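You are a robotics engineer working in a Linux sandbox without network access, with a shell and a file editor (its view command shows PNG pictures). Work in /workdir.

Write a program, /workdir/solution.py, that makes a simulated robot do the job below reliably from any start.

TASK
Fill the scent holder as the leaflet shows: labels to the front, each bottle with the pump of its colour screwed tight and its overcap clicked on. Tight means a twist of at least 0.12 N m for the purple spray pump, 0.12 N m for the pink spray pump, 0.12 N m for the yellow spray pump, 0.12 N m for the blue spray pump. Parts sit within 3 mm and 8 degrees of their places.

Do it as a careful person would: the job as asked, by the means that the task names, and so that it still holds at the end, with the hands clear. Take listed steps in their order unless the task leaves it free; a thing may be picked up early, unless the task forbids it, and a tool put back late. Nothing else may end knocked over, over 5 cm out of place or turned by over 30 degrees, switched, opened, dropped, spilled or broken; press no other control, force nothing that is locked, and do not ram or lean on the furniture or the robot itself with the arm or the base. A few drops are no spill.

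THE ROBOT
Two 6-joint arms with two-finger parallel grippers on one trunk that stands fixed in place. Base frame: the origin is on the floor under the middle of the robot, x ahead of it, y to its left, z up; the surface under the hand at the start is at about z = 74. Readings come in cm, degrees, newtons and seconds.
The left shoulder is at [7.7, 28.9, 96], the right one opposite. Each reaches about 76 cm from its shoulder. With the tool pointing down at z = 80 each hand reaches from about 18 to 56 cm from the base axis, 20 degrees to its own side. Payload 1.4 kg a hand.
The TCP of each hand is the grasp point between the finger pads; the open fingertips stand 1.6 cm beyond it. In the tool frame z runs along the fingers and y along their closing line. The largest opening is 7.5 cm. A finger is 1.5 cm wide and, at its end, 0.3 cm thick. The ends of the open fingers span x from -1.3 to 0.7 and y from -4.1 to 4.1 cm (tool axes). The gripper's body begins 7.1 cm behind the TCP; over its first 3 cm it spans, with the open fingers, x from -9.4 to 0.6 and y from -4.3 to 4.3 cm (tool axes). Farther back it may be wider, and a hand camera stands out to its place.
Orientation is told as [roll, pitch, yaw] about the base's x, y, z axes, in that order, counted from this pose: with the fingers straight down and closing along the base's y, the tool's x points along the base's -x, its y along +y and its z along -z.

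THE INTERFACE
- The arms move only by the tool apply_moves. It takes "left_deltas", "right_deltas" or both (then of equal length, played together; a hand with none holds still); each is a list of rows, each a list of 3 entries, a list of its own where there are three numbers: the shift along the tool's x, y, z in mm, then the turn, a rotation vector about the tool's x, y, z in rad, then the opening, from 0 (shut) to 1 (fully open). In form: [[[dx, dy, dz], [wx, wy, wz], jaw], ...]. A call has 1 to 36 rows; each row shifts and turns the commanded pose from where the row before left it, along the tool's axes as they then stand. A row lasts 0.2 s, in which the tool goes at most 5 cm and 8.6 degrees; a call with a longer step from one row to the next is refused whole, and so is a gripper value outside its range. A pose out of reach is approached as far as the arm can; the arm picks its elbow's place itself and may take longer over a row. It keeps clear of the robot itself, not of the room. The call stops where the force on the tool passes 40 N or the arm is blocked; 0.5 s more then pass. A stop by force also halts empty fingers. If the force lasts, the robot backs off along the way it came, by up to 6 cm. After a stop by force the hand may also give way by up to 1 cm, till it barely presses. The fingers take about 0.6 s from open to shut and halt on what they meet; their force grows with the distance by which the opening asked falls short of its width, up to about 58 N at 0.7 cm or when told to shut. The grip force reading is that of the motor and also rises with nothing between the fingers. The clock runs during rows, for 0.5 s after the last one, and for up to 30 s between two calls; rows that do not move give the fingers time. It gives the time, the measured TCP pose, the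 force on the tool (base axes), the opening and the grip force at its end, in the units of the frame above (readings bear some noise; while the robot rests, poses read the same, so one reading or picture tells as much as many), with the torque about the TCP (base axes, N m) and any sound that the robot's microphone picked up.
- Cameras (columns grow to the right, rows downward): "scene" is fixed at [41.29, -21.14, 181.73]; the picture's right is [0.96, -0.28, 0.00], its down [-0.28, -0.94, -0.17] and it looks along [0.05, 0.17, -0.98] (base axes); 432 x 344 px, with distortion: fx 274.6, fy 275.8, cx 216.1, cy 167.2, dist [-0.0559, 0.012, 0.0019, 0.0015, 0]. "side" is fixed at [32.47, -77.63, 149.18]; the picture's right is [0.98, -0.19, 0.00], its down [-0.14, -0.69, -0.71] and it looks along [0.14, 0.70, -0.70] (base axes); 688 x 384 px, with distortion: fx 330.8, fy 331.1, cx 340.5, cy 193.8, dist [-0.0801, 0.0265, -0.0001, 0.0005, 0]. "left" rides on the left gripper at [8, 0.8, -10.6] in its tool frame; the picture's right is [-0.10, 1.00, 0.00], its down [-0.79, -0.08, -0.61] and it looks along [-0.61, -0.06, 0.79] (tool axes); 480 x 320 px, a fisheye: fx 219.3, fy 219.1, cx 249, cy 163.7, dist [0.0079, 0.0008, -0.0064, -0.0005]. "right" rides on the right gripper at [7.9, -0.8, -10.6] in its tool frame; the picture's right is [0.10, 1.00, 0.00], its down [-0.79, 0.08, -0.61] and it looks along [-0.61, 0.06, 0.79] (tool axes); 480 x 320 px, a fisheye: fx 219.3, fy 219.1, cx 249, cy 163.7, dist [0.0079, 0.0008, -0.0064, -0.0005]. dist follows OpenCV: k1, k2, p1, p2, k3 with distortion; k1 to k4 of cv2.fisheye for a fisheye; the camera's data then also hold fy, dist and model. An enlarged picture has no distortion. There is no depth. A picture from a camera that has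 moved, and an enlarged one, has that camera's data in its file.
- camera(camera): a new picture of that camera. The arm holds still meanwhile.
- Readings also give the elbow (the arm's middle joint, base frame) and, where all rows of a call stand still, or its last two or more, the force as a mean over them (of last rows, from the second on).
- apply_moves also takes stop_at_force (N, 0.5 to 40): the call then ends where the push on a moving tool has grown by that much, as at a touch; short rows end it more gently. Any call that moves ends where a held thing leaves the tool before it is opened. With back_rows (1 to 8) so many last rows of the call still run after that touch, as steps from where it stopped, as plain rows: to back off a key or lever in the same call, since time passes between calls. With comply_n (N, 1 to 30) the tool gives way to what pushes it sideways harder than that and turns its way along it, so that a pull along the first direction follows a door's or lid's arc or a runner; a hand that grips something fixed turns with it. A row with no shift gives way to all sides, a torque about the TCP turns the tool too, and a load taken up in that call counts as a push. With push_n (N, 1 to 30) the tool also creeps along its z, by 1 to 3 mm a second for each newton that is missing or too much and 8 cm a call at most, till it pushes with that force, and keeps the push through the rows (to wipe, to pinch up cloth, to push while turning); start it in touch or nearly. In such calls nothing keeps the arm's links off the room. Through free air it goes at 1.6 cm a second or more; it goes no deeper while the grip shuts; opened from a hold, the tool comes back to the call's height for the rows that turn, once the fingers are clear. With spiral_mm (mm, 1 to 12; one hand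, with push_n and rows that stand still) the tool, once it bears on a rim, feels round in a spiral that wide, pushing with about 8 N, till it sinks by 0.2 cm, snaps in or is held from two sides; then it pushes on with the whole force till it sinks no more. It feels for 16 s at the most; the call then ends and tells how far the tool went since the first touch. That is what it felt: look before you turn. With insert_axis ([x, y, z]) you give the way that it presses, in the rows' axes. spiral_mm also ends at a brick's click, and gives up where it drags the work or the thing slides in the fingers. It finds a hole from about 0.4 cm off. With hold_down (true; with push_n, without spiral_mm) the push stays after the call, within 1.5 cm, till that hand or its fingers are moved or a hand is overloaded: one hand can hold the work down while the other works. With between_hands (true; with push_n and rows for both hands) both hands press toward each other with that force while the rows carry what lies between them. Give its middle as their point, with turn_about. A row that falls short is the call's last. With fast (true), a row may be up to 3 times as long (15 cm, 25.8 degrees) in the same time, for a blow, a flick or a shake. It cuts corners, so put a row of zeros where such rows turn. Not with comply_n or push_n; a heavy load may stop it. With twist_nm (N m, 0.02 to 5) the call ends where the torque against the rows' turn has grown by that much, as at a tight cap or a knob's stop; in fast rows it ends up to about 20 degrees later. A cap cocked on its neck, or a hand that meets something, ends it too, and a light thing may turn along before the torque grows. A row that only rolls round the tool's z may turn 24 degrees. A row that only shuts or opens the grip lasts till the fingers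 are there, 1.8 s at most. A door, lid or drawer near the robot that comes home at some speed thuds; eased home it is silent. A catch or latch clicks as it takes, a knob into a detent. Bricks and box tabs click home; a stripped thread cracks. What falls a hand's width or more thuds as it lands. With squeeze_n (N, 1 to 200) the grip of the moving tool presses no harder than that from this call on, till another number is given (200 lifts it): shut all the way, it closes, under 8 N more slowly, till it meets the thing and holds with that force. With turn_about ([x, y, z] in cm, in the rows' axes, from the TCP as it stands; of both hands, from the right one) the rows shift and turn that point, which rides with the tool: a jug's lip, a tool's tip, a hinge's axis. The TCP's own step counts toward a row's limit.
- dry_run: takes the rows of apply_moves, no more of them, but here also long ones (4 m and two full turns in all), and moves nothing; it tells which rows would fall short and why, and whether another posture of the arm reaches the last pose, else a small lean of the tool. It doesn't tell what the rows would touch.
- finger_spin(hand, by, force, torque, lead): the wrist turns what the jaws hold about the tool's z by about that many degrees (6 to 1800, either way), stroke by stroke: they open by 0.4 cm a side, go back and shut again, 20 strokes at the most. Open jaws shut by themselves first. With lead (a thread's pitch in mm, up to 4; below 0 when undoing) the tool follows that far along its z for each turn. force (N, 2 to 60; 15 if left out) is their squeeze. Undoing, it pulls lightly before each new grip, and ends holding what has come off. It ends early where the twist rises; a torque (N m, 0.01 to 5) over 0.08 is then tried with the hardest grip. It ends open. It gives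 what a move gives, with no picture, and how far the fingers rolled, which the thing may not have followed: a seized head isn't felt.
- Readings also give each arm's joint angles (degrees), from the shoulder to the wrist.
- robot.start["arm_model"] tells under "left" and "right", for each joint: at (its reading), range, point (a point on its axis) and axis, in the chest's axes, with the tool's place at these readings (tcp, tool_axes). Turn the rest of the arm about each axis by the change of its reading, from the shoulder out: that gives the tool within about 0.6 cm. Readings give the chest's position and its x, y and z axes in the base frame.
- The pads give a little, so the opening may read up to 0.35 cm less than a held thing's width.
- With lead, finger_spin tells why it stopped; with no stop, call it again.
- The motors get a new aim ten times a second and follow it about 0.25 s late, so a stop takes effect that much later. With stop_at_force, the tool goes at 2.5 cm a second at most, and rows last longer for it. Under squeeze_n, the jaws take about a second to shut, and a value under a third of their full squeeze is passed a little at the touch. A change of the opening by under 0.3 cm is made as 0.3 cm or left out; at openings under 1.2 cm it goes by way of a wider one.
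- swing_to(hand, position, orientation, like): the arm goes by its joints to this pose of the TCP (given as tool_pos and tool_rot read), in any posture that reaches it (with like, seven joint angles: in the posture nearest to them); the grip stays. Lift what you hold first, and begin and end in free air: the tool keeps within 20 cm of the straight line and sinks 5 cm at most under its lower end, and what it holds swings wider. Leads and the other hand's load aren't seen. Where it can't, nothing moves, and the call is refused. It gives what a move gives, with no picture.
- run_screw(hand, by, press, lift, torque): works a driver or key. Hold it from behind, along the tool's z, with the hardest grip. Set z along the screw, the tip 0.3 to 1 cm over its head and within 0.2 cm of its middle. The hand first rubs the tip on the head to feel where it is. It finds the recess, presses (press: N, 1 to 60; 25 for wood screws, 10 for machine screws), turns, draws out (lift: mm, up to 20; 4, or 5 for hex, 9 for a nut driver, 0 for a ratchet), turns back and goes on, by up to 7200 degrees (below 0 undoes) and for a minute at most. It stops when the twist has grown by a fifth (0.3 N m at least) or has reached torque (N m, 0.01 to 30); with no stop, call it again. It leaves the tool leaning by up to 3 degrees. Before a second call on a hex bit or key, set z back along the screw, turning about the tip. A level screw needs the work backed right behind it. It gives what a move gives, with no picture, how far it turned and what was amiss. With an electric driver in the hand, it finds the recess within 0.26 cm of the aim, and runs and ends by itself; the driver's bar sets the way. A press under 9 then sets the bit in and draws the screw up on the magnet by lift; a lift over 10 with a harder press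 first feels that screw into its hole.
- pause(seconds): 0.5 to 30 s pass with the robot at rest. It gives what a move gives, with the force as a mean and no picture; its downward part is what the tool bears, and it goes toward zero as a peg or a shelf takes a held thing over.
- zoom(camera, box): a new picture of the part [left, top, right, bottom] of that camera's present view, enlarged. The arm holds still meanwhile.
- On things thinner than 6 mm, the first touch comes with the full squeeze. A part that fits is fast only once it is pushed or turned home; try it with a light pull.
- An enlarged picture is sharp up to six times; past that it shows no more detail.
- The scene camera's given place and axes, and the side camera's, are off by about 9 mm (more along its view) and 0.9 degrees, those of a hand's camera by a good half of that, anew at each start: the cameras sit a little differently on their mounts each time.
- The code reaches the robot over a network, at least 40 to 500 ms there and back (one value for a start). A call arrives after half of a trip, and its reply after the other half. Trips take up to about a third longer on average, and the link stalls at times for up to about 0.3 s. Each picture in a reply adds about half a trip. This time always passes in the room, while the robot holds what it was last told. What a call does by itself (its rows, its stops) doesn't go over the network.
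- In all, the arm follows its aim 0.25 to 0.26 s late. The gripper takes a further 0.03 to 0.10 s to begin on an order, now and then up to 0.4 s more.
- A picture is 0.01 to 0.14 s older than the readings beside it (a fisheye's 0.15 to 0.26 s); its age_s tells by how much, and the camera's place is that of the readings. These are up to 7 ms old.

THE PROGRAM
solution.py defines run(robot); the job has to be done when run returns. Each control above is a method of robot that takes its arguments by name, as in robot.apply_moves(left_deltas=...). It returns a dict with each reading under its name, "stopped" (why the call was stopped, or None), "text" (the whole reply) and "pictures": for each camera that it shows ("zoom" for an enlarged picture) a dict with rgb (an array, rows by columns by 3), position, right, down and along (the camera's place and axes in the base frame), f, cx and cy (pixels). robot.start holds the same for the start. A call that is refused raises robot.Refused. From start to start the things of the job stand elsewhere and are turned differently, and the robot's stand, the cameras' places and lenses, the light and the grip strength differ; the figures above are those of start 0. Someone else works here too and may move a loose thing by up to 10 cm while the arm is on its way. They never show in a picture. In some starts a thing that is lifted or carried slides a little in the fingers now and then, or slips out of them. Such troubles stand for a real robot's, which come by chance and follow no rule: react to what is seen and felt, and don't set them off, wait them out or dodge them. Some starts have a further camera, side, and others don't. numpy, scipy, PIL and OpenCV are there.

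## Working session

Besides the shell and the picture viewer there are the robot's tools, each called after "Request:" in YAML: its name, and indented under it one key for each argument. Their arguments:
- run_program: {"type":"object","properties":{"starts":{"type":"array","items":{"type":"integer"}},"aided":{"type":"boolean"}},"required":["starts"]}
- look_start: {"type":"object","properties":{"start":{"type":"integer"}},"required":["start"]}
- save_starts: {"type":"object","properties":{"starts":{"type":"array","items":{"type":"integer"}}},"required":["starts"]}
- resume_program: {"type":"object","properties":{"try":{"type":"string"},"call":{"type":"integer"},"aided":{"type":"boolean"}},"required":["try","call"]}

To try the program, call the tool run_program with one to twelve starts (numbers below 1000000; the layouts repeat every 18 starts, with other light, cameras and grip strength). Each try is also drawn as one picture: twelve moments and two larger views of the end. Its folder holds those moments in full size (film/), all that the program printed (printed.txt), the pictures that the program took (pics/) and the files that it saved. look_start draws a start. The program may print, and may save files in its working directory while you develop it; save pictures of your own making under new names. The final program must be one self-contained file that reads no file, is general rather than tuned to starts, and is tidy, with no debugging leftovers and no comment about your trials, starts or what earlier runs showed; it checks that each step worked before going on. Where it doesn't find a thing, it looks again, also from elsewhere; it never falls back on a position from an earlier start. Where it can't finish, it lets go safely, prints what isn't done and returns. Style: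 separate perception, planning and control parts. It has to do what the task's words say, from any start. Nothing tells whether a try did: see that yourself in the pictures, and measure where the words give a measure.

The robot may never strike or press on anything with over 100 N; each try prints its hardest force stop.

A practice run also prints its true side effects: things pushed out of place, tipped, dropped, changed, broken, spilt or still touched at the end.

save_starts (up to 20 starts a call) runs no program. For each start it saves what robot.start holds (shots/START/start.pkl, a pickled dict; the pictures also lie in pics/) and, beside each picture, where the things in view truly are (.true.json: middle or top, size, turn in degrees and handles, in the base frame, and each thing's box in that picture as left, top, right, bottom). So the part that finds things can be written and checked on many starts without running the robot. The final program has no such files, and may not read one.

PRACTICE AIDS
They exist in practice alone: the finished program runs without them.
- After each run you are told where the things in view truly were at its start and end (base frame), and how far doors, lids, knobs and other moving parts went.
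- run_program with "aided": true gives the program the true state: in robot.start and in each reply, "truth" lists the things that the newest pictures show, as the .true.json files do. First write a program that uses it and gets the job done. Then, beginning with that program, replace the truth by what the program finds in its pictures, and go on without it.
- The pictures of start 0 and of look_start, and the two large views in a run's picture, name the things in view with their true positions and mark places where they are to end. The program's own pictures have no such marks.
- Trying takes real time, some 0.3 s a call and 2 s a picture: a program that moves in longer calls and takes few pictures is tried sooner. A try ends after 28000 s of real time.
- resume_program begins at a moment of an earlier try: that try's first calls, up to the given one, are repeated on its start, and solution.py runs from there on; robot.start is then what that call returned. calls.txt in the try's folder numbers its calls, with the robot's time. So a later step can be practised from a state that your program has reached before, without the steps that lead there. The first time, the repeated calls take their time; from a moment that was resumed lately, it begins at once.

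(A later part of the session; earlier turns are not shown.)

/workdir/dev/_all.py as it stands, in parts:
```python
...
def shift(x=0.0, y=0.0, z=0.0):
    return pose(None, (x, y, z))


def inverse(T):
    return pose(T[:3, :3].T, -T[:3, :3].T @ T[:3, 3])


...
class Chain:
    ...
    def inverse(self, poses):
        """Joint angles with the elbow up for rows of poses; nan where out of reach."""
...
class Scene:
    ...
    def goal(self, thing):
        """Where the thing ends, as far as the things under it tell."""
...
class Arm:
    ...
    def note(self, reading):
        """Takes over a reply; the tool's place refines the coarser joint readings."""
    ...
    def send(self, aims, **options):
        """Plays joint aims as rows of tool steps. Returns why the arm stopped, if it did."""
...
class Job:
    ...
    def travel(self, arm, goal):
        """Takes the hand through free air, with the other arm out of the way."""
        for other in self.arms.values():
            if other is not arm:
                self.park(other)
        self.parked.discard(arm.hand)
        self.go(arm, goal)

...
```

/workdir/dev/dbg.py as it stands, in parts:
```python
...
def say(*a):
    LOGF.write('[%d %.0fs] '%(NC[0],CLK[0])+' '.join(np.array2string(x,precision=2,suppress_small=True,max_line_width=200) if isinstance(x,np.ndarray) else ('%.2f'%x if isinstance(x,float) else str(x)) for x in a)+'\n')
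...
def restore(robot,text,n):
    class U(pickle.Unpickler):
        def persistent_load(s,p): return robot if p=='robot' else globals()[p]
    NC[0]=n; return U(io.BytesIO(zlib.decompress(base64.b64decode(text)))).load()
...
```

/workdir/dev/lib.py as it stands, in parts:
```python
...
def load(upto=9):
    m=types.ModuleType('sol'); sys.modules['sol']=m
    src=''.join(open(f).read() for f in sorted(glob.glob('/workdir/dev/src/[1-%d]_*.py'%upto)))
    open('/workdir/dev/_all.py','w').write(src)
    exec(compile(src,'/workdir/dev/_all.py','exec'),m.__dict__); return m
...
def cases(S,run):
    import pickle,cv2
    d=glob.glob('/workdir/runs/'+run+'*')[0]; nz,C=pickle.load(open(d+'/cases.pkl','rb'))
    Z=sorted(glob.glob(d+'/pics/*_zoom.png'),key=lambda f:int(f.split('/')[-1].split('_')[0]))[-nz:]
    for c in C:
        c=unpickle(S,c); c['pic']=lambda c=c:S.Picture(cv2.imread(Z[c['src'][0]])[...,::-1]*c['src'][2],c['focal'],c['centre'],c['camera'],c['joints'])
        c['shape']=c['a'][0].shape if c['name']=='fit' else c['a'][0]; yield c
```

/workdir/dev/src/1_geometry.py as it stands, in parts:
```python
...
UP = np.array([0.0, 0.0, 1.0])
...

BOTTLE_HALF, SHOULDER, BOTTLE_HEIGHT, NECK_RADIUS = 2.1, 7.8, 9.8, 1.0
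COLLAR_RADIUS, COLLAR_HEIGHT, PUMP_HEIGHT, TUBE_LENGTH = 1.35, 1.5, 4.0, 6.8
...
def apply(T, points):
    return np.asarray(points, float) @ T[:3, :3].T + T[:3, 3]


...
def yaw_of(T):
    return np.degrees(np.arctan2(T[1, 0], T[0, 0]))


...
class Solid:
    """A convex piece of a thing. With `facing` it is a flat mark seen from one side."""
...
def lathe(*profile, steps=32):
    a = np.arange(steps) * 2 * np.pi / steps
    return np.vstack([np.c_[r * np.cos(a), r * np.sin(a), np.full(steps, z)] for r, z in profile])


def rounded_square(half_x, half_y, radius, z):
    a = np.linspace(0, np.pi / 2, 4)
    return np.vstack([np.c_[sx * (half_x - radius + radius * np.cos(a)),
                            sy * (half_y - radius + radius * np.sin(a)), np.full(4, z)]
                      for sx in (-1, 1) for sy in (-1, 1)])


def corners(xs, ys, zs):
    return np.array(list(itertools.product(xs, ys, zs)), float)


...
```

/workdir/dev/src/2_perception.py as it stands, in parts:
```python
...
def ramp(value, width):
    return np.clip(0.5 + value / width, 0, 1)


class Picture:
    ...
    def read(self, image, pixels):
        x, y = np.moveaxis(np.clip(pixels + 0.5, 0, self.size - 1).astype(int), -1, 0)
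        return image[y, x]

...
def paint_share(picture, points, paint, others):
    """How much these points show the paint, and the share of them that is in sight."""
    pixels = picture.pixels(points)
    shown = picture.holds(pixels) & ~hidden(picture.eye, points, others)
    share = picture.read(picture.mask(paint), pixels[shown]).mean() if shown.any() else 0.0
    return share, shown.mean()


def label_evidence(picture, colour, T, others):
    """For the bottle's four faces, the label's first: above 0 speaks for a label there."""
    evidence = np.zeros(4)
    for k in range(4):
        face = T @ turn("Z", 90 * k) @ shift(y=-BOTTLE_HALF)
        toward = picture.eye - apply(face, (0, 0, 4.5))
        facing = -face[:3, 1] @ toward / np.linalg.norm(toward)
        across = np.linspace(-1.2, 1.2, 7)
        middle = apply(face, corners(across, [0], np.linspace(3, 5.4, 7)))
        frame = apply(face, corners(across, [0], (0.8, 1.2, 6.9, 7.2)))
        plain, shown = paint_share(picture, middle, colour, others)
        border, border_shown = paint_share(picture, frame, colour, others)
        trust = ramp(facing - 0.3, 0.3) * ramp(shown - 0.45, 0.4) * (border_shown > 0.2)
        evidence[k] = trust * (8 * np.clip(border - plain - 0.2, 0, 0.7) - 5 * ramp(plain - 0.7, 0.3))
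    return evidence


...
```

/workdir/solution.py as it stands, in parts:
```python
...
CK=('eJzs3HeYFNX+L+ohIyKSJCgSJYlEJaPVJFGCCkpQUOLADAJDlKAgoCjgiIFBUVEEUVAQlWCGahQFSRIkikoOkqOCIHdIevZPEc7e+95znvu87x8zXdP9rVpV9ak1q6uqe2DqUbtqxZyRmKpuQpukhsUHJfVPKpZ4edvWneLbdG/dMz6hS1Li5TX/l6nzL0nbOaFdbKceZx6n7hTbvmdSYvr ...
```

```bash
cd /workdir/dev; cat src/3_planning.py src/4_control.py
```

```text
# ======================================================================================
# Planning
# ======================================================================================

# How each kind is held: its width, the height of the grip on it, the opening on the way
# in, the squeeze (N), and how far the hand rises to be clear.
Hold = namedtuple("Hold", "width height opening squeeze rise")
HOLDS = {"bottle": Hold(2 * BOTTLE_HALF, 5.6, 6.2, 25, 7.0),
         "pump": Hold(2 * COLLAR_RADIUS, 1.2, 4.3, 20, 8.3),
         "cap": Hold(2 * CAP_RADIUS, 1.9, 4.3, 12, 4.5)}
PAD = 0.9
LEANS = np.arange(0, 66, 5)
PARKED = {hand: tool_pose((19, 50 * side, 97), 58 * side, 0) for hand, side in zip(HANDS, (1, -1))}

Transfer = namedtuple("Transfer", "hand grasp goal final")


@lru_cache(64)
def hand_spheres(opening):
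    """Rows of x, y, z and radius that cover the hand, with a margin, in the tool frame."""
    finger = [(0.6, 0.2, 1.6, 0.12), (-0.57, 0.2, 1.6, 0.12), (0.6, 0.4, 0.5, 0.3),
              (-1.4, 0.4, 0.5, 0.3), (0.6, 0.6, -0.6, 0.35), (-2.3, 0.6, -0.6, 0.35),
              (0.2, 0.9, -2.2, 0.8), (-1.8, 0.9, -2.2, 0.8), (-3.5, 0.9, -2.2, 0.8)]
    finger += [(x, 1.1, -4.2, 1.3) for x in (-0.3, -2.6, -4.9)]
    finger += [(x, 1.2, -6.4, 1.7) for x in (-0.6, -4.0, -7.4)]
    spheres = [(x, side * (opening / 2 + y), z, r) for x, y, z, r in finger for side in (1, -1)]
    spheres += [(x, y, -9.0, 2.6) for x in (-0.9, -4.4, -7.9) for y in (-3.2, 0, 3.2)]
    spheres += [(-4.4, 0, z, 5.5) for z in (-13, -17, -21, -25)]
    spheres += [(3.0, 0, -12.5, 1.8), (5.6, 0, -12.0, 1.8), (8.6, 0, -11.4, 3.0)]
    return np.array(spheres)


def load_spheres(kind, in_hand):
    """Spheres that cover a held thing, in the tool frame."""
    rows = {"bottle": [(x, y, z, 0.9) for x, y, z in corners((-1.4, 1.4), (-1.4, 1.4), (0.8, 4, 7))]
            + [(0, 0, 9, 1.2)],
            "pump": [(0, 0, z, 0.4) for z in (-6.5, -4.5, -2.5)] + [(0, 0, 1, 1.4), (0, 0, 3, 1)],
            "cap": [(0, 0, 1, 1.4), (0, 0, 2, 1.4)]}[kind]
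    rows = np.array(rows, float)
    return np.c_[apply(in_hand, rows[:, :3]), rows[:, 3]]


def gaps(poses, spheres, bodies, horizon=4.0):
    """The room that each sphere has at each tool pose, up to the horizon."""
    points = spheres[:, :3] @ poses[:, :3, :3].transpose(0, 2, 1) + poses[:, None, :3, 3]
    radii = np.tile(spheres[:, 3], len(poses))
    points = points.reshape(-1, 3)
    room = np.minimum(points[:, 2] - TABLE - radii, horizon)
    for body in bodies:
        for solid in body.shape:
            if solid.facing is None:
                offsets = points - apply(body.pose, solid.middle)
                near = np.einsum("ij,ij->i", offsets, offsets) < (solid.radius + radii + horizon) ** 2
                gap = solid.gap(apply(inverse(body.pose), points[near])) - radii[near]
                room[near] = np.minimum(room[near], gap)
    return room.reshape(len(poses), -1)


def line(start, end, step=2.0):
    """Poses along the straight way, without the first."""
    spin = Rotation.from_matrix(end[:3, :3] @ start[:3, :3].T).as_rotvec()
    count = int(np.ceil(max(distance(start, end), 25 * np.linalg.norm(spin), 1e-6) / step))
    return np.array([pose(Rotation.from_rotvec(t * spin).as_matrix() @ start[:3, :3],
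                          (1 - t) * start[:3, 3] + t * end[:3, 3])
                     for t in np.arange(1, count + 1) / count])


def grasp_pose(kind, heading, lean):
    """The tool's pose in the frame of the thing that it holds."""
    return tool_pose((0, 0, HOLDS[kind].height), heading, lean) @ shift(z=-PAD)


@lru_cache(None)
def grasp_table(kind):
    """Grasps by [sort, variant]; those of one sort hold the thing in the same way."""
    if kind == "bottle":
        return np.array([[grasp_pose(kind, heading, lean)]
                         for lean in LEANS for heading in range(0, 360, 90)])
    return np.array([[grasp_pose(kind, heading, lean) for heading in range(0, 360, 10)]
                     for lean in LEANS])


class Planner:
    """Chooses hands, grasps, viewpoints and ways that the arms reach and that hit nothing."""

    def __init__(self, scene, models):
        self.scene, self.models = scene, models

    def bearing(self, hand, point):
        x, y = (point - self.models[hand].chain.points[0])[:2]
        return np.degrees(np.arctan2(y, x))

    def strain(self, hand, poses, least=5.0):
        """A cost that grows toward the joints' limits; inf where they are too near."""
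        low, high = self.models[hand].chain.limits
        q = self.models[hand].joints(poses)
        room = np.degrees(np.nan_to_num(np.minimum(q - low, high - q), nan=-1.0))
        room[:, 2] = (room[:, 2] - 8) * 0.6
        cost = (np.clip(1 - room / 25, 0, 1) ** 2).sum(1)
        return np.where(room.min(1) > least, cost, np.inf)

    def hand_cost(self, hand, poses, kind, bodies):
        """The cost of having the open hand at these poses, and of rising from them."""
        hold = HOLDS[kind]
        cost = self.strain(hand, poses)
        some = np.isfinite(cost)
        cost[some] += self.strain(hand, shift(z=hold.rise) @ poses[some]) if some.any() else 0
        for rise in (0, hold.rise / 2):
            some = np.isfinite(cost)
            if some.any():
                room = gaps(shift(z=rise) @ poses[some], hand_spheres(hold.opening), bodies, 1.0)
                crowding = 0.25 * ((1 - room) ** 2).sum(1)
                cost[some] += np.where(room.min(1) > 0, crowding, np.inf)
        return cost + 0.7 * (1 + poses[:, 2, 2])

    def grasp_costs(self, thing, placements):
        """Costs by [placement, hand, sort, variant]."""
        table = grasp_table(thing.kind)
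        poses = np.array(placements)[:, None, None] @ table
        bodies = self.scene.bodies(thing)
        return np.stack([self.hand_cost(hand, poses.reshape(-1, 4, 4), thing.kind, bodies)
                         .reshape(poses.shape[:3]) for hand in HANDS], 1)

    def free_spots(self, thing):
        """Upright poses on the table, with room around, where the thing may be set down."""
        spots = grid((32, 37, 42), np.arange(-24, 25, 6))
        room = [body.shape[0].gap(apply(inverse(body.pose), spots[:, :3, 3] + 1.5 * UP))
                for body in self.scene.bodies(thing)]
        spots = spots[np.min(room, 0) > 6]
        yaws = range(0, 360, 15) if thing.kind == "bottle" else (0,)
        return [spot @ turn("Z", yaw) for spot in spots for yaw in yaws]

    def transfer(self, thing, goal, direct=True):
        """The next move of the thing: to its goal, or else to a spot from which that works."""
        now, end = self.grasp_costs(thing, [thing.pose, goal])
        total = now.min(-1) + end.min(-1)
        target, final = goal, True
        if not direct or total.min() > 5:
            spots = self.free_spots(thing) if thing.kind != "pump" else []
            if spots:
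                between = self.grasp_costs(thing, spots).min(-1)
                second = (between + end.min(-1)).min((1, 2))
                ways = now.min(-1) + between + second[:, None, None] + 2
                best = ways.min((1, 2)).argmin()
                if not direct or ways.min() < total.min():
                    total, target, final = ways[best], spots[best], False
        if not np.isfinite(total.min()):
            raise Setback(f"no hand can bring the {thing} to its place")
        hand, sort = np.unravel_index(total.argmin(), total.shape)
        grasp = grasp_table(thing.kind)[sort, now[hand, sort].argmin()]
        return Transfer(HANDS[hand], grasp, target, final)

    def best_yaw(self, hand, thing, goal, in_hand):
        """The goal of a round thing, turned about its axis so that the hand is at ease."""
        goals = np.array([goal @ turn("Z", yaw) for yaw in range(0, 360, 5)])
        cost = self.hand_cost(hand, goals @ inverse(in_hand), thing.kind, self.scene.bodies(thing))
        if not np.isfinite(cost.min()):
            raise Setback(f"the {hand} hand cannot place the {thing} as it holds it")
        return goals[cost.argmin()]

    def viewpoint(self, hand, points, aside=0, lean=25, range_=24, but=()):
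        """A tool pose, near the one asked for, from which the camera sees these points well."""
        target = points.mean(0)
        bearing = self.bearing(hand, target)
        eye = self.models[hand].mount[:3, 3]
        options = corners(aside + np.arange(-60, 61, 15), np.arange(-30, 56, 10),
                          range_ + np.array([-3, 0, 4, 8, 14]))
        poses = np.array([tool_pose(target, bearing + a, b) @ shift(*-eye - d * np.array([-0.38, 0, 0.92]))
                          for a, b, d in options])
        cost = (self.strain(hand, poses, 8)
                + (abs(options - [aside, lean, range_]) / [45, 35, 14]).sum(1))
        bodies = self.scene.bodies()
        cost[gaps(poses, hand_spheres(FULL_OPENING), bodies).min(1) < 3] = np.inf
        if not np.isfinite(cost.min()):
            raise Setback(f"the {hand} hand has no place to look from")
        for k in cost.argsort()[:40]:
            cost[k] += 4 * hidden(apply(poses[k], eye), points, self.scene.bodies(*but)).mean() - 10
        return poses[cost.argmin()]

    def arc(self, hand, start, end, lift, bow, extra_turn):
        """A way round the shoulder that rises by `lift` and draws in by `bow` on its middle."""
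        pivot = self.models[hand].chain.points[0] * [1, 1, 0]
        ends = np.array([start[:3, 3], end[:3, 3]]) - pivot
        polar = np.c_[np.hypot(*ends.T[:2]), np.arctan2(ends[:, 1], ends[:, 0]), ends[:, 2]]
        change = Rotation.from_matrix(end[:3, :3] @ start[:3, :3].T)
        yaw = wrap(2 * np.arctan2(*change.as_quat()[2:]), 2 * np.pi)
        tip = (Rotation.from_rotvec(-yaw * UP) * change).as_rotvec()
        yaw -= np.sign(yaw) * 2 * np.pi * extra_turn
        length = distance(start, end) + 2 * np.hypot(lift, bow) + 20 * np.hypot(yaw, np.linalg.norm(tip))
        s = np.linspace(0, np.pi, int(length / 2.5) + 3)[1:, None]
        t, bump = (1 - np.cos(s)) / 2, np.sin(s)
        radius, angle, z = (polar[0] + t * (polar[1] - polar[0]) + bump * [-bow, 0, lift]).T
        poses = np.tile(np.eye(4), (len(t), 1, 1))
        poses[:, :3, 3] = pivot + np.c_[radius * np.cos(angle), radius * np.sin(angle), z]
        poses[:, :3, :3] = (Rotation.from_rotvec(t * yaw * UP)
                            * Rotation.from_rotvec(t * tip)).as_matrix() @ start[:3, :3]
        return poses

    def route(self, hand, start, end, spheres, but=()):
        """A way through free air, as low and as straight as keeps well clear of all things."""
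        bodies = self.scene.bodies(*but)
        at_ends = gaps(np.array([start, end]), spheres, bodies)
        shapes = sorted(itertools.product((0, 2, 4, 7, 11, 16), (0, 4, 9, 15), (0, 1)),
                        key=lambda shape: shape[0] + 0.7 * shape[1] + 30 * shape[2])
        best, best_lack = None, 2.2
        for shape in shapes:
            path = self.arc(hand, start, end, *shape)
            if np.isfinite(self.strain(hand, path, 0.5)).all():
                away = [np.linalg.norm(path[:, :3, 3] - T[:3, 3], axis=1)[:, None] for T in (start, end)]
                wanted = np.minimum(3.0, np.minimum(*(room - 0.2 + 0.2 * far
                                                      for room, far in zip(at_ends, away))))
                room = gaps(path, spheres, bodies)
                lack = (wanted - room).max() + 5 * (room < np.minimum(wanted, 0.6) - 0.2).any()
                if lack < 0.1:
                    return path
                if lack < best_lack:
                    best, best_lack = path, lack
        if best is None:
            raise Setback(f"the {hand} hand finds no free way")
        return best


# ======================================================================================
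# Control
# ======================================================================================

class Arm:
    """Moves one arm. Each joint is aimed past its goal by as much as friction holds it back."""

    FRICTION = np.radians([0.37, 1.35, 1.2, 0.9, 0.9, 1.0])
    STILL = np.radians(0.06)

    def __init__(self, robot, hand, model):
        self.robot, self.hand, self.model, self.chain = robot, hand, model, model.chain
        self.note(robot.start)
        self.aim, self.aim_known = self.q.copy(), False
        self.bias, self.band = np.zeros(6), self.FRICTION.copy()
        self.sense = np.zeros(6)
        self.jaw = FULL_OPENING

    def note(self, reading):
        """Takes over a reply; the tool's place refines the coarser joint readings."""
        self.reading = reading
        q = np.radians(np.array(reading[self.hand + "_joint angles"])[Chain.MOVING])
        place = self.chain.forward(q)[0][0, :3, 3]
        slopes = self.chain.jacobian(q, place)[:3]
        miss = np.array(reading[self.hand + "_tool_pos"]) - place
        self.q = q + slopes.T @ np.linalg.solve(slopes @ slopes.T + 400 * np.eye(3), miss)
        self.width = reading[self.hand + "_gripper_width"]
        self.force = np.array(reading[self.hand + "_wrist_force"])

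    @property
    def tool(self):
        return self.model.tool(self.q)

    @property
    def camera(self):
        return self.tool @ self.model.mount

    @property
    def fingers(self):
        return Body(finger_shape(round(self.width, 1)), self.tool)

    def swing(self, q):
        """Goes to these joint angles by an absolute command, so the aim is known again."""
        T = self.chain.forward(q)[0][0]
        angles = Rotation.from_matrix(T[:3, :3] @ TOOL_DOWN).as_euler("xyz", degrees=True)
        self.note(self.robot.swing_to(hand=self.hand, position=T[:3, 3].tolist(),
                                      orientation=angles.tolist(),
                                      like=np.insert(np.degrees(q), 2, 0).tolist()))
        self.aim, self.aim_known = q.copy(), True
        self.bias[:], self.sense[:] = 0, 0

    def send(self, aims, **options):
        """Plays joint aims as rows of tool steps. Returns why the arm stopped, if it did."""
        low, high = self.chain.limits
        aims = np.clip(aims, low + 0.01, high - 0.01)
        poses = self.chain.forward(np.vstack([self.aim, aims]))[0]
        rows, last = [], poses[0]
        for target in poses[1:]:
            step = to_twist(inverse(last) @ target)
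            parts = int(max(np.linalg.norm(step[:3]) / 4.8, np.linalg.norm(step[3:]) / 0.145)) + 1
            spin = Rotation.from_rotvec(-np.outer(np.arange(parts), step[3:] / parts))
            rows += [[move.tolist(), (step[3:] / parts).tolist(), self.jaw / FULL_OPENING]
                     for move in spin.apply(10 * step[:3] / parts)]
            last = target
        for first in range(0, len(rows), 36):
            self.note(self.robot.apply_moves(**{self.hand + "_deltas": rows[first:first + 36]},
                                             **options))
            if self.reading["stopped"]:
                self.aim, self.aim_known = self.q + self.bias, False
                return self.reading["stopped"]
        self.aim = aims[-1]
        return None

    def follow_joints(self, goals, rest=2, **options):
        aims, q, slack = [], self.q, self.aim - self.q
        for goal in goals:
            moving = abs(goal - q) > self.STILL
            sense = np.sign(goal - q)
            edge = self.bias + sense * self.band
            slack = np.where(moving, edge, slack)
            self.sense = np.where(moving, sense, self.sense)
            q = np.where(moving, goal, q)
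            aims.append(q + slack)
        return self.send(aims + aims[-1:] * rest, **options)

    def follow(self, poses, rest=2, **options):
        goals = self.model.joints(poses)
        if np.isnan(goals).any():
            raise Setback(f"a pose is out of the {self.hand} arm's reach")
        stopped = self.follow_joints(goals, rest, **options)
        if stopped:
            raise Setback(f"the {self.hand} arm was stopped: {stopped}")

    def learn(self, before, old_sense):
        """Joints that have just moved freely show where their friction lets go."""
        moved = (self.q - before) * self.sense > self.STILL
        excess = (self.aim - self.q - self.bias) * self.sense - self.band
        excess = np.where(moved | (excess > 0), excess, 0)
        widen = np.clip(self.band + excess / 2 * (old_sense == -self.sense),
                        0.5 * self.FRICTION, 1.7 * self.FRICTION) - self.band
        self.band += widen
        self.bias += (excess - widen) * self.sense

    def move(self, goal, step=2.0, rest=2):
        """Goes straight to a pose through free air."""
        before = self.q
        self.follow(line(self.tool, goal, step), rest)
        self.learn(before, self.sense)

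    def miss(self, goal, point):
        """What the tool lacks to the goal: the shift of a point in its frame, and the turn."""
        tool = self.tool
        return np.r_[apply(goal, point) - apply(tool, point),
                     Rotation.from_matrix(goal[:3, :3] @ tool[:3, :3].T).as_rotvec()]

    def settle(self, goal, point=(0, 0, PAD), within=0.1, tries=8, height=1.0):
        """Corrects until the point is within reach of its goal. Returns what is left."""
        scale = np.array([1, 1, height, 7, 7, 7])
        for attempt in range(tries + 1):
            miss = scale * self.miss(goal, point)
            left = max(np.linalg.norm(miss[:3]), np.linalg.norm(miss[3:]))
            if left < within or attempt == tries:
                return left
            slopes = scale[:, None] * self.chain.jacobian(self.q, apply(self.tool, point))
            used = np.ones(6, bool)
            for _ in range(3):
                step = np.linalg.solve((slopes * used).T @ (slopes * used) + 2 * np.eye(6),
                                       (slopes * used).T @ miss)
                used &= abs(step) > np.where(np.sign(step) == self.sense, 1.1, 2.0) * self.STILL
            before, old_sense = self.q, self.sense
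            if self.follow_joints([self.q + step * used]):
                raise Setback(f"the {self.hand} arm was stopped: {self.reading['stopped']}")
            self.learn(before, old_sense)

    def set_jaw(self, opening, squeeze=None):
        self.jaw = opening
        options = {} if squeeze is None else {"squeeze_n": squeeze}
        self.send([self.aim] * (2 if squeeze is None else 4), **options)
```

```bash
cd /workdir/dev; cat src/5_job.py; cat dbg.py; cat x1.py x2.py; cat build.py lib.py ov.sh
```

```text
# ======================================================================================
# The job
# ======================================================================================

def outline_box(thing, margin):
    """The corners of a box round the thing."""
    points = apply(thing.pose, np.vstack([solid.points for solid in thing.shape]))
    return corners(*zip(points.min(0) - margin, points.max(0) + margin))


class Job:
    def __init__(self, robot):
        self.calibration = Calibration(robot.start)
        self.cameras = Cameras(robot, self.calibration)
        self.scene = Scene()
        self.planner = Planner(self.scene, self.calibration.models)
        self.arms = {hand: Arm(robot, hand, self.calibration.models[hand]) for hand in HANDS}
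        self.parked = set()
        self.held = None
        self.in_hand = None

    # ---- moving about

    def travel(self, arm, goal):
        """Takes the hand through free air, with the other arm out of the way."""
        for other in self.arms.values():
            if other is not arm:
                self.park(other)
        self.parked.discard(arm.hand)
        self.go(arm, goal)

    def go(self, arm, goal):
        if not arm.aim_known:
            arm.swing(arm.q)
        spheres = hand_spheres(round(arm.width, 1))
        if self.held:
            spheres = np.vstack([spheres, load_spheres(self.held.kind, self.in_hand)])
        before = arm.q
        arm.follow(self.planner.route(arm.hand, arm.tool, goal, spheres, [self.held]), rest=4)
        arm.learn(before, arm.sense)

    def park(self, arm):
        if arm.hand not in self.parked:
            self.go(arm, PARKED[arm.hand])
            self.parked.add(arm.hand)

    # ---- looking

    def look(self, arm, points):
        """A close-up of these points, and the fingers as they stand in it."""
        picture = self.cameras.close_up(arm.hand, arm.camera, points)
        return picture, Body(arm.fingers.shape, arm.model.tool(picture.joints))

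    def survey(self):
        for arm in self.arms.values():
            self.park(arm)
        for name in self.calibration.given:
            if self.scene.missing():
                self.scene.survey(self.cameras.overview(name))

    def sight_holder(self, name, picture, others):
        holder = self.scene.holder
        near = around(holder.pose, 4.5, range(-9, 10, 3))
        shape = holder_shape(tuple(self.scene.order or ()))
        found = search(picture, shape, near, (2, 2, 1.5, 3, 3, 4), others)
        if found.score > 0.3:
            found = fit(picture, Body(shape, found.pose), (2, 2, 2, 4, 4, 4), others, 0.4)
        if found.score > 0.65:
            self.calibration.add(name, picture, found)
            return found.pose
        return None

    def sight_fingers(self, arm):
        for opening in (4.5, FULL_OPENING):
            arm.set_jaw(opening)
            arm.send([arm.aim] * 2)
            shape = finger_shape(round(arm.width, 2), 3)
            picture, fingers = self.look(arm, apply(arm.tool, corners((-2, 2), (-5, 5), (-1, 2))))
            tries = [fit(picture, Body(shape, fingers.pose @ shift(x, y)), [0.6] * 6, (), 0.6,
                         fingers.pose) for x in (-0.5, 0, 0.5) for y in (-0.5, 0, 0.5)]
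            found = max(tries, key=lambda result: result.score)
            if found.score > 0.3:
                self.calibration.add(arm.hand, picture, found, of_holder=False)

    def update_calibration(self):
        """Solves anew; what the scene camera found moves with that camera."""
        old = self.calibration.camera("scene")
        self.calibration.solve()
        new = self.calibration.camera("scene")
        for thing in self.scene.things:
            if thing.pose is not None:
                line_of_sight = new[:3, :3] @ apply(inverse(old), thing.middle)
                seen = new[:3, 3] + line_of_sight * (thing.middle[2] - new[2, 3]) / line_of_sight[2]
                thing.pose = shift(*seen - thing.middle) @ thing.pose
        self.scene.holder.pose = self.calibration.holder

    def calibrate(self):
        """Looks at the holder from many postures to learn where the hands truly are."""
        scene, holder = self.scene, self.scene.holder
        self.calibration.holder = standing(*holder.pose[:2, 3], yaw_of(holder.pose))
        picture = self.cameras.close_up("scene", self.calibration.camera("scene"),
                                        outline_box(holder, 3))
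        self.sight_holder("scene", picture, scene.bodies(holder))
        plates = np.zeros((len(POCKETS), len(COLOURS)))
        for arm, side in zip(self.arms.values(), (1, -1)):
            views = [(0, 15, 36, 0), (40, 10, 32, 4), (30, 45, 30, -5), (0, 50, 34, 0),
                     (-35, 35, 28, 5), (-30, 0, 27, 0), (5, 25, 24, -4)]
            for k, (aside, lean, range_, y) in enumerate(views):
                target = apply(holder.pose, corners((-3, 3), side * y + np.arange(-8, 9, 4), [2]))
                self.travel(arm, self.planner.viewpoint(arm.hand, target, side * aside, lean,
                                                        range_, [holder]))
                if k == 0:
                    self.sight_fingers(arm)
                picture, fingers = self.look(arm, outline_box(holder, 3 if k < 2 else 1))
                others = [*scene.bodies(holder), fingers]
                seen = self.sight_holder(arm.hand, picture, others)
                if seen is not None:
                    plates += read_plates(picture, seen, others)
                    order = [COLOURS[k] for k in plates.argmax(1)]
                    if len(set(order)) == len(order) and plates.max(1).min() > 0.5:
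                        scene.order = order
                if k in (0, 2, len(views) - 1):
                    self.update_calibration()

    def locate(self, arm, thing, leeway=2.0):
        """Finds a thing near where it is thought to be, from where the hand is now."""
        picture, fingers = self.look(arm, outline_box(thing, 0.7 * leeway + 0.3))
        others = [*self.scene.bodies(thing), fingers]
        yaws = range(-45, 45, 9) if thing.kind == "bottle" and leeway > 1 else (0,)
        found = search(picture, thing.shape, around(thing.pose, leeway, yaws), Scene.NEAR_BY, others)
        if found.score < 0.5:
            raise Setback(f"the {thing} is not where it was")
        thing.pose = found.pose
        if thing.kind == "bottle":
            thing.note_label(picture, others)

    def inspect(self, thing):
        """Looks at a loose thing from near by; a bottle from more sides till its label shows."""
        arm = self.arms["left" if thing.middle[1] > 0 else "right"]
        for aside in (0, 45, -45):
            self.travel(arm, self.planner.viewpoint(arm.hand, outline_box(thing, -0.7), aside,
                                                    but=[thing]))
            self.locate(arm, thing)
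            if thing.kind != "bottle" or thing.label_known:
                break

    def check_hold(self, arm, leeway=0.5):
        """Measures how the held thing sits in the fingers."""
        thing = self.held
        if abs(arm.width - HOLDS[thing.kind].width + 0.15) > 0.45:
            raise Setback(f"the {thing} is not in the fingers")
        thing.pose = arm.tool @ self.in_hand
        picture, fingers = self.look(arm, outline_box(thing, 0.5))
        found = fit(picture, Body(thing.shape, fingers.pose @ self.in_hand),
                    (leeway, 0.15, leeway, 1, 8 * leeway, 1), [fingers], leeway, fingers.pose)
        if found.score < 0.4:
            raise Setback(f"the {thing} does not sit in the fingers as it should")
        self.in_hand = inverse(fingers.pose) @ found.pose

    # ---- handling

    def pick(self, arm, thing, grasp):
        hold = HOLDS[thing.kind]
        arm.jaw = hold.opening
        self.travel(arm, shift(z=hold.rise) @ thing.pose @ grasp)
        arm.move(shift(z=0.45 * hold.rise) @ thing.pose @ grasp)
        self.locate(arm, thing, 1.0)
        arm.settle(shift(z=0.45 * hold.rise) @ thing.pose @ grasp, within=0.25, height=0.3)
        arm.move(shift(z=0.4) @ thing.pose @ grasp, 1.0)
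        arm.settle(thing.pose @ grasp, within=0.12)
        self.locate(arm, thing, 0.6)
        arm.settle(thing.pose @ grasp, within=0.15)
        arm.set_jaw(0, hold.squeeze)
        self.held, self.in_hand = thing, inverse(thing.pose @ grasp) @ thing.pose
        self.check_hold(arm)
        arm.move(shift(z=hold.rise) @ arm.tool, 1.0)
        self.check_hold(arm)

    def release(self, arm):
        thing, hold = self.held, HOLDS[self.held.kind]
        thing.pose = arm.tool @ self.in_hand
        arm.set_jaw(hold.opening)
        self.held = None
        arm.move(shift(z=hold.rise) @ arm.tool, 1.5)
import pickle, io, time, os, base64, zlib, traceback
LOGF=open('log.txt','w',buffering=1); NC=[0]; NP=[0]; RAW=[]; CLK=[0]; T0=time.time()
def say(*a):
    LOGF.write('[%d %.0fs] '%(NC[0],CLK[0])+' '.join(np.array2string(x,precision=2,suppress_small=True,max_line_width=200) if isinstance(x,np.ndarray) else ('%.2f'%x if isinstance(x,float) else str(x)) for x in a)+'\n')
def pz(T): return 'xyz %s yaw %.1f lean %.1f'%(T[:3,3].round(2),yaw_of(T),lean_of(T))
def tz(T): return 'xyz %s head %.0f lean %.0f'%(T[:3,3].round(1),np.degrees(np.arctan2(-T[0,1],T[1,1])),180-lean_of(T))
class Spy:
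    def __init__(s,r): s.r=r; s.start=r.start; s.Refused=r.Refused; s.last=None
    def __getattr__(s,n):
        f=getattr(s.r,n)
        def g(**k):
            r=f(**k); NC[0]+=1; CLK[0]=r.get('clock',CLK[0]); s.last=r
            if r.get('stopped'): say('STOP',r['stopped'])
            for l in r['text'].split('\n'):
                if any(w in l.lower() for w in ('sound','click','thud','crack','heard','short','slid','left the')): say('TEXT',l[:300])
            RAW.append((NC[0],n,k,{a:b for a,b in r.items() if a!='pictures'}))
            return r
        return g
def shot(picture,bodies=(),others=(),tag=''):
    im=np.clip(picture.rgb[...,::-1]*230,0,255).astype(np.uint8).copy()
    for b in bodies:
        for e in visible_edges(picture,b,[o for o in others if o is not b]):
            off,q=find_edge(picture,e,3)
            for x,f,s in zip(e.pixels,off,q):
                ok=s>.3 and abs(f)<1.8
                cv2.circle(im,tuple(int(round(v)) for v in x),1,(0,255,0) if ok else (0,0,255),-1)
    if picture.joints is not None: im=im[::-1,::-1].copy()
    cv2.putText(im,'%d %s'%(NC[0],tag),(3,14),0,0.5,(0,255,255),1); NP[0]+=1
    cv2.imwrite('o%04d_%03d.jpg'%(NC[0],NP[0]),im)
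DEPTH=[0]
def _wrap_fit(f,name):
    def g(picture,*a,**k):
        DEPTH[0]+=1
        try: r=f(picture,*a,**k)
        finally: DEPTH[0]-=1
        if DEPTH[0]==0:
            keep_case(name,picture,a,k,r)
            shape=a[0].shape if name=='fit' else a[0]; others=a[2 if name=='fit' else 3] if len(a)>(2 if name=='fit' else 3) else k.get('others',())
            if shape[0].paint!='dark' and picture.rgb.shape[0]<700:
                shot(picture,[Body(shape,r.pose)] if r.pose is not None else [],others,'%s %s %.2f'%(name,shape[0].paint,r.score))
            if shape[0].paint!='dark': say('   ',name,shape[0].paint,float(r.score),pz(r.pose) if r.pose is not None else None)
        return r
    return g
fit=_wrap_fit(fit,'fit'); search=_wrap_fit(search,'search')
_settle=Arm.settle
def _s(self,goal,*a,**k):
    n=NC[0]; p=a[0] if a else k.get('point',(0,0,PAD)); m=self.miss(goal,p); r=_settle(self,goal,*a,**k); say('    settle',m[:3],'->',self.miss(goal,p)[:3],float(r),'in',NC[0]-n); return r
Arm.settle=_s
def _trace(cls,names):
    for n in names:
        def mk(f,n):
            def g(self,*a,**k):
                say(n,*[tz(x) if isinstance(x,np.ndarray) and x.shape==(4,4) else getattr(x,'hand',x) for x in a if not isinstance(x,(list,Picture))]); return f(self,*a,**k)
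            return g
        if hasattr(cls,n): setattr(cls,n,mk(getattr(cls,n),n))
_trace(Job,'survey calibrate inspect pick release go seat set_down insert screw click recover'.split())
class _P(pickle.Pickler):
    def persistent_id(s,o):
        if isinstance(o,Spy): return 'robot'
        if isinstance(o,type) and globals().get(o.__name__) is o and o.__module__==Job.__module__: return o.__name__
CASES=[]; NZ=[0]
_zoom=Cameras.zoom
def _z(self,name,low,high):
    p=_zoom(self,name,low,high); p.src=(NZ[0],name,self.gains[name]); NZ[0]+=1; return p
Cameras.zoom=_z
def _key(b): return b
def keep_case(name,picture,a,k,r):
    if hasattr(picture,'src'):
        b=io.BytesIO(); _P(b).dump(dict(n=NC[0],name=name,src=picture.src,focal=picture.focal,centre=picture.centre,camera=picture.camera,joints=picture.joints,a=a,k=k,r=r)); CASES.append(zlib.compress(b.getvalue()))
def checkpoint(job,tag):
    b=io.BytesIO(); job.cameras.lenses={n:{**{k:v for k,v in d.items()},'rgb':np.zeros(d['rgb'].shape,np.uint8)} for n,d in job.cameras.lenses.items()}
    _P(b).dump(job); open('ck_%04d_%s.b64'%(NC[0],tag),'w').write(base64.b64encode(zlib.compress(b.getvalue())).decode()); say('CHECKPOINT',tag)
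def restore(robot,text,n):
    class U(pickle.Unpickler):
        def persistent_load(s,p): return robot if p=='robot' else globals()[p]
    NC[0]=n; return U(io.BytesIO(zlib.decompress(base64.b64decode(text)))).load()
def guarded(main):
    def run(robot):
        try: main(Spy(robot))
        except Exception: say(traceback.format_exc()); print(traceback.format_exc()[-400:])
        say('END real %.0f s'%(time.time()-T0)); pickle.dump(RAW,open('raw.pkl','wb')); pickle.dump((NZ[0],CASES),open('cases.pkl','wb'))
    return run
@guarded
def run(robot):
    job=Job(robot)
    for arm in job.arms.values():
        arm.swing(arm.model.joints(PARKED[arm.hand])[0]); job.parked.add(arm.hand)
    job.survey(); job.calibrate(); sc=job.scene
    for h in HANDS: e=job.calibration.models[h].errors; say(h,np.degrees(e[:9]),e[9:15],np.degrees(e[15:]))
    cal=job.calibration
    for s,c in zip(cal.sightings,cal.sighting_cameras()):
        ex=inverse(c)@cal.holder if s.of_holder else inverse(cal.models[s.camera].mount); d=to_twist(inverse(s.frame)@ex@inverse(s.seen)@s.frame); say(s.camera,s.of_holder,d[:3],np.degrees(d[3:]),float(np.linalg.norm(s.weight@d)))
    say(sc.order)
    for t in sc.things: say(t,pz(t.pose) if t.pose is not None else None)
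    checkpoint(job,'cal')
    for b in sc.bottles.values():
        job.inspect(b); say(b,pz(b.pose),b.label_odds)
    checkpoint(job,'insp')
    b=sc.bottles['purple']; plan=job.planner.transfer(b,sc.goal(b)); arm=job.arms[plan.hand]; say(plan.hand,plan.final,tz(plan.grasp))
    job.pick(arm,b,plan.grasp); checkpoint(job,'held')
@guarded
def run(robot):
    job=restore(robot,*CK); sc=job.scene
    for b in sc.bottles.values():
        job.inspect(b); say(b,pz(b.pose),b.label_odds)
    checkpoint(job,'insp')
    b=sc.bottles['purple']; plan=job.planner.transfer(b,sc.goal(b)); arm=job.arms[plan.hand]; say(plan.hand,plan.final,tz(plan.grasp))
    job.pick(arm,b,plan.grasp); say(arm.width,to_twist(job.in_hand@plan.grasp)); checkpoint(job,'held')
import glob,sys,subprocess
src=''.join(open(f).read() for f in sorted(glob.glob('/workdir/dev/src/[1-9]_*.py')))
for extra in sys.argv[1:]:
    if ':' in extra:
        r,t=extra.split(':'); f=sorted(glob.glob(f'/workdir/runs/{r}*/ck_*{t}*.b64'))[0]; n=int(f.split('ck_')[1][:4]); print(f.split('/')[-2],n)
        src+='\nCK=(%r,%d)\n'%(open(f).read(),n)
    else: src+='\n\n'+open('/workdir/dev/'+extra).read()
open('/workdir/solution.py','w').write(src)
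subprocess.run('cd /workdir && python3 -c "import solution"',shell=True)
import glob,sys,types
def load(upto=9):
    m=types.ModuleType('sol'); sys.modules['sol']=m
    src=''.join(open(f).read() for f in sorted(glob.glob('/workdir/dev/src/[1-%d]_*.py'%upto)))
    open('/workdir/dev/_all.py','w').write(src)
    exec(compile(src,'/workdir/dev/_all.py','exec'),m.__dict__); return m
def overlay(S,pic,bodies,others=(),flip=False,scale=1):
    import cv2,numpy as np
    im=np.clip(pic.rgb[...,::-1]*255,0,255).astype(np.uint8).copy()
    for b in bodies:
        for e in S.visible_edges(pic,b,[o for o in others if o is not b]):
            off,q=S.find_edge(pic,e,3)
            for x,f,s in zip(e.pixels,off,q):
                ok=s>.3 and abs(f)<1.8
                cv2.circle(im,tuple(int(round(v)) for v in x),0 if ok else 1,(0,255,0) if ok else (0,0,255),-1)
    return im[::-1,::-1] if flip else im

def unpickle(S,data):
    import pickle,io,zlib
    class U(pickle.Unpickler):
        def persistent_load(s,p): return None if p=='robot' else getattr(S,p)
    return U(io.BytesIO(zlib.decompress(data))).load()
def cases(S,run):
    import pickle,cv2
    d=glob.glob('/workdir/runs/'+run+'*')[0]; nz,C=pickle.load(open(d+'/cases.pkl','rb'))
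    Z=sorted(glob.glob(d+'/pics/*_zoom.png'),key=lambda f:int(f.split('/')[-1].split('_')[0]))[-nz:]
    for c in C:
        c=unpickle(S,c); c['pic']=lambda c=c:S.Picture(cv2.imread(Z[c['src'][0]])[...,::-1]*c['src'][2],c['focal'],c['centre'],c['camera'],c['joints'])
        c['shape']=c['a'][0].shape if c['name']=='fit' else c['a'][0]; yield c
#!/bin/bash
# ov.sh dir from to [cols scale]
cd /workdir/runs/$1*; python3 /workdir/dev/mont.py ${4:-5} ${5:-0.7} $(ls o*.jpg | awk -v a=$2 -v b=$3 '{n=substr($0,2,4)+0; if(n>=a&&n<=b)print}' | head -${6:-20})
```

View /workdir/start0/pics/000_side.png

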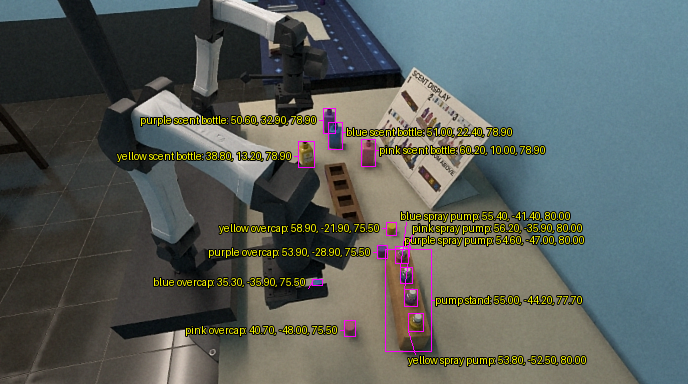

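```bash
cd /workdir/dev; python3 - <<'E'
import re
p='src/1_geometry.py'; s=open(p).read()
old=s[s.index("@lru_cache(None)\ndef bottle_shape"):s.index("@lru_cache(None)\ndef pump_shape")]
new='''@lru_cache(None)
def bottle_shape(colour, label=False):
    r = 0.5
    body = [rounded_square(*[BOTTLE_HALF - r + r * np.sin(a)] * 2, r * np.sin(a) + 1e-3, z)
            for a in np.linspace(0, np.pi / 2, 4)
            for z in (0.22 - 0.22 * np.cos(a), SHOULDER - r + r * np.cos(a))]
    shape = [Solid(np.vstack([*body, lathe((NECK_RADIUS, NECK_FOOT), steps=16)]), colour),
             Solid(lathe((NECK_RADIUS, NECK_FOOT), (NECK_RADIUS, BOTTLE_HEIGHT)), colour),
             Solid(lathe((0.69, BOTTLE_HEIGHT)), "hole", UP)]
    if label:
        shape.append(Solid(corners((-1.62, 1.62), [-BOTTLE_HALF - 0.02], (2.87, 6.79)), "white",
                           (0, -1, 0)))
    return tuple(shape)


'''
s=s.replace(old,new)
s=s.replace("BOTTLE_HALF, SHOULDER, BOTTLE_HEIGHT, NECK_RADIUS = 2.1, 7.8, 9.8, 1.0","BOTTLE_HALF, SHOULDER, NECK_FOOT, BOTTLE_HEIGHT, NECK_RADIUS = 2.1, 7.78, 8.0, 9.8, 1.0")
open(p,'w').write(s)
p='src/2_perception.py'; s=open(p).read()
old=s[s.index("        middle = apply(face, corners(across, [0], np.linspace(3, 5.4, 7)))"):s.index("        evidence[k] = trust")]
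new='''        middle = apply(face, corners(across, [0], np.linspace(3.1, 4.9, 7)))
        plain, shown = paint_share(picture, middle, colour, others)
        strips = [paint_share(picture, apply(face, corners(across, [0], heights)), colour, others)
                  for heights in ((2.0, 2.4), (7.0, 7.2))]
        border = min((share for share, seen in strips if seen > 0.4), default=0.0)
        trust = ramp(facing - 0.3, 0.3) * ramp(shown - 0.45, 0.4)
'''
s=s.replace(old,new)
open(p,'w').write(s)
E
python3 - <<'E'
from lib import *
import numpy as np
S=load()
for c in cases(S,'012'):
    if c['name']=='search' and c['shape'][0].paint in S.COLOURS and c['r'].pose is not None:
        pic=c['pic'](); T=c['r'].pose
        print(c['n'],c['shape'][0].paint,round(c['r'].score,2),round(S.yaw_of(T)),S.label_evidence(pic,c['shape'][0].paint,T,c['a'][3]).round(1))
E
cat /workdir/runs/012*/calls.txt | tail -25
```

```text
60 purple 0.73 21 [ 0.  -0.  -0.3  4.6]
62 pink 1.0 58 [-0. -0. -5. -0.]
64 pink 0.8 59 [-0.  -0.  -3.9 -4.7]
66 pink 0.73 58 [-0.   4.  -4.5 -0. ]
68 yellow 0.91 70 [-0. -0. -5.  0.]
70 yellow 0.94 70 [ 0.  -0.  -1.3  5.6]
72 blue 0.67 19 [-0. -0.  0. -5.]
74 blue 0.65 20 [ 0. -0. -0. -5.]
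76 blue 0.72 20 [-0. -0. -5.  0.]
79 purple 0.77 -68 [ 5.6  0.  -0.  -0. ]
84 purple 0.78 -68 [ 5.6  0.   0.  -0. ]
68 128.0 s zoom
69 131.4 s apply_moves
70 131.5 s zoom
71 135.3 s apply_moves
72 135.4 s zoom
73 138.9 s apply_moves
74 139.0 s zoom
75 144.3 s apply_moves
76 144.4 s zoom
77 150.1 s apply_moves
78 151.5 s apply_moves
79 151.6 s zoom
80 152.9 s apply_moves
81 154.2 s apply_moves
82 155.8 s apply_moves
83 157.0 s apply_moves
84 157.1 s zoom
85 158.5 s apply_moves
86 159.7 s apply_moves
87 160.9 s apply_moves
88 162.2 s apply_moves
89 164.4 s apply_moves
90 164.5 s zoom
91 167.0 s apply_moves
92 167.1 s zoom
```

```bash
cd /workdir/dev; cat > x3.py <<'E'
@guarded
def run(robot):
    job=restore(robot,*CK); sc=job.scene; arm=job.arms['left']
    def st(t): say(t,'q',np.degrees(arm.q),'slack',np.degrees(arm.aim-arm.q),'F',arm.force,np.array(arm.reading['left_ft_torque']))
    b=job.held; goal=sc.goal(b)
    job.travel(arm,shift(z=5)@goal@inverse(job.in_hand)); st('hover')
    for i in range(4): arm.note(robot.pause(seconds=0.5)); st('p')
    say('band',np.degrees(arm.band),'bias',np.degrees(arm.bias))
    for j,d in ((3,3),(3,0.5),(3,0.5),(3,-1),(3,-1),(3,-1),(3,-0.5),(4,3),(4,.5),(4,-3),(4,-.5),(1,-3),(1,-.3),(1,3),(1,.3)):
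        a=arm.aim.copy(); a[j]+=np.radians(d); arm.send([a]); st('step %d %.1f'%(j,d))
        for i in range(2): arm.note(robot.pause(seconds=0.5)); st('p')
        arm.note(robot.pause(seconds=3)); st('p3')
E
python3 build.py dbg.py x3.py 012:held
```

```text
012_start7 92
```

Request:
resume_program:
  try: "012_start7"
  call: 92

```text
start 7: the program ran to its end; ended at 277 s after 65 calls; force stops 0; side effects: scent purple is still touched; picture: runs/013_start7/film.png
truly, at the start (base frame, cm): purple scent bottle middle [62.0, 29.2, 78.9], turned -67.0 degrees; pink scent bottle middle [33.8, 14.1, 78.9], turned 148.0 degrees; yellow scent bottle middle [51.4, 29.1, 78.9], turned -20.0 degrees; blue scent bottle middle [51.7, 21.2, 78.9], turned 110.0 degrees; purple spray pump middle [52.8, -36.0, 80.0], turned -97.0 degrees; purple overcap middle [33.9, -17.8, 75.5], turned -65.0 degrees; pink spray pump middle [54.1, -24.9, 80.0], turned -97.0 degrees; pink overcap middle [38.9, -35.9, 75.5], turned -63.0 degrees; yellow spray pump middle [52.1, -41.6, 80.0], turned -97.0 degrees; yellow overcap middle [38.3, -23.9, 75.5], turned -83.0 degrees; blue spray pump middle [53.4, -30.5, 80.0], turned -97.0 degrees; blue overcap middle [43.4, -41.7, 75.5], turned -103.0 degrees; pump stand middle [53.1, -33.3, 77.7], turned -97.0 degrees
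truly, at the end (base frame, cm): purple scent bottle middle [48.0, 10.0, 85.2], turned -89.0 degrees; pink scent bottle middle [33.8, 14.1, 78.9], turned 148.0 degrees; yellow scent bottle middle [51.4, 29.1, 78.9], turned -20.0 degrees; blue scent bottle middle [51.7, 21.2, 78.9], turned 110.0 degrees; purple spray pump middle [52.8, -36.0, 80.0], turned -97.0 degrees; purple overcap middle [33.9, -17.8, 75.5], turned -65.0 degrees; pink spray pump middle [54.1, -24.9, 80.0], turned -97.0 degrees; pink overcap middle [38.9, -35.9, 75.5], turned -63.0 degrees; yellow spray pump middle [52.1, -41.6, 80.0], turned -97.0 degrees; yellow overcap middle [38.3, -23.9, 75.5], turned -83.0 degrees; blue spray pump middle [53.4, -30.5, 80.0], turned -97.0 degrees; blue overcap middle [43.4, -41.7, 75.5], turned -103.0 degrees; leaflet middle [79.2, -9.4, 87.3], turned -73.0 degrees; pump stand middle [53.1, -33.3, 77.7], turned -97.0 degrees
```

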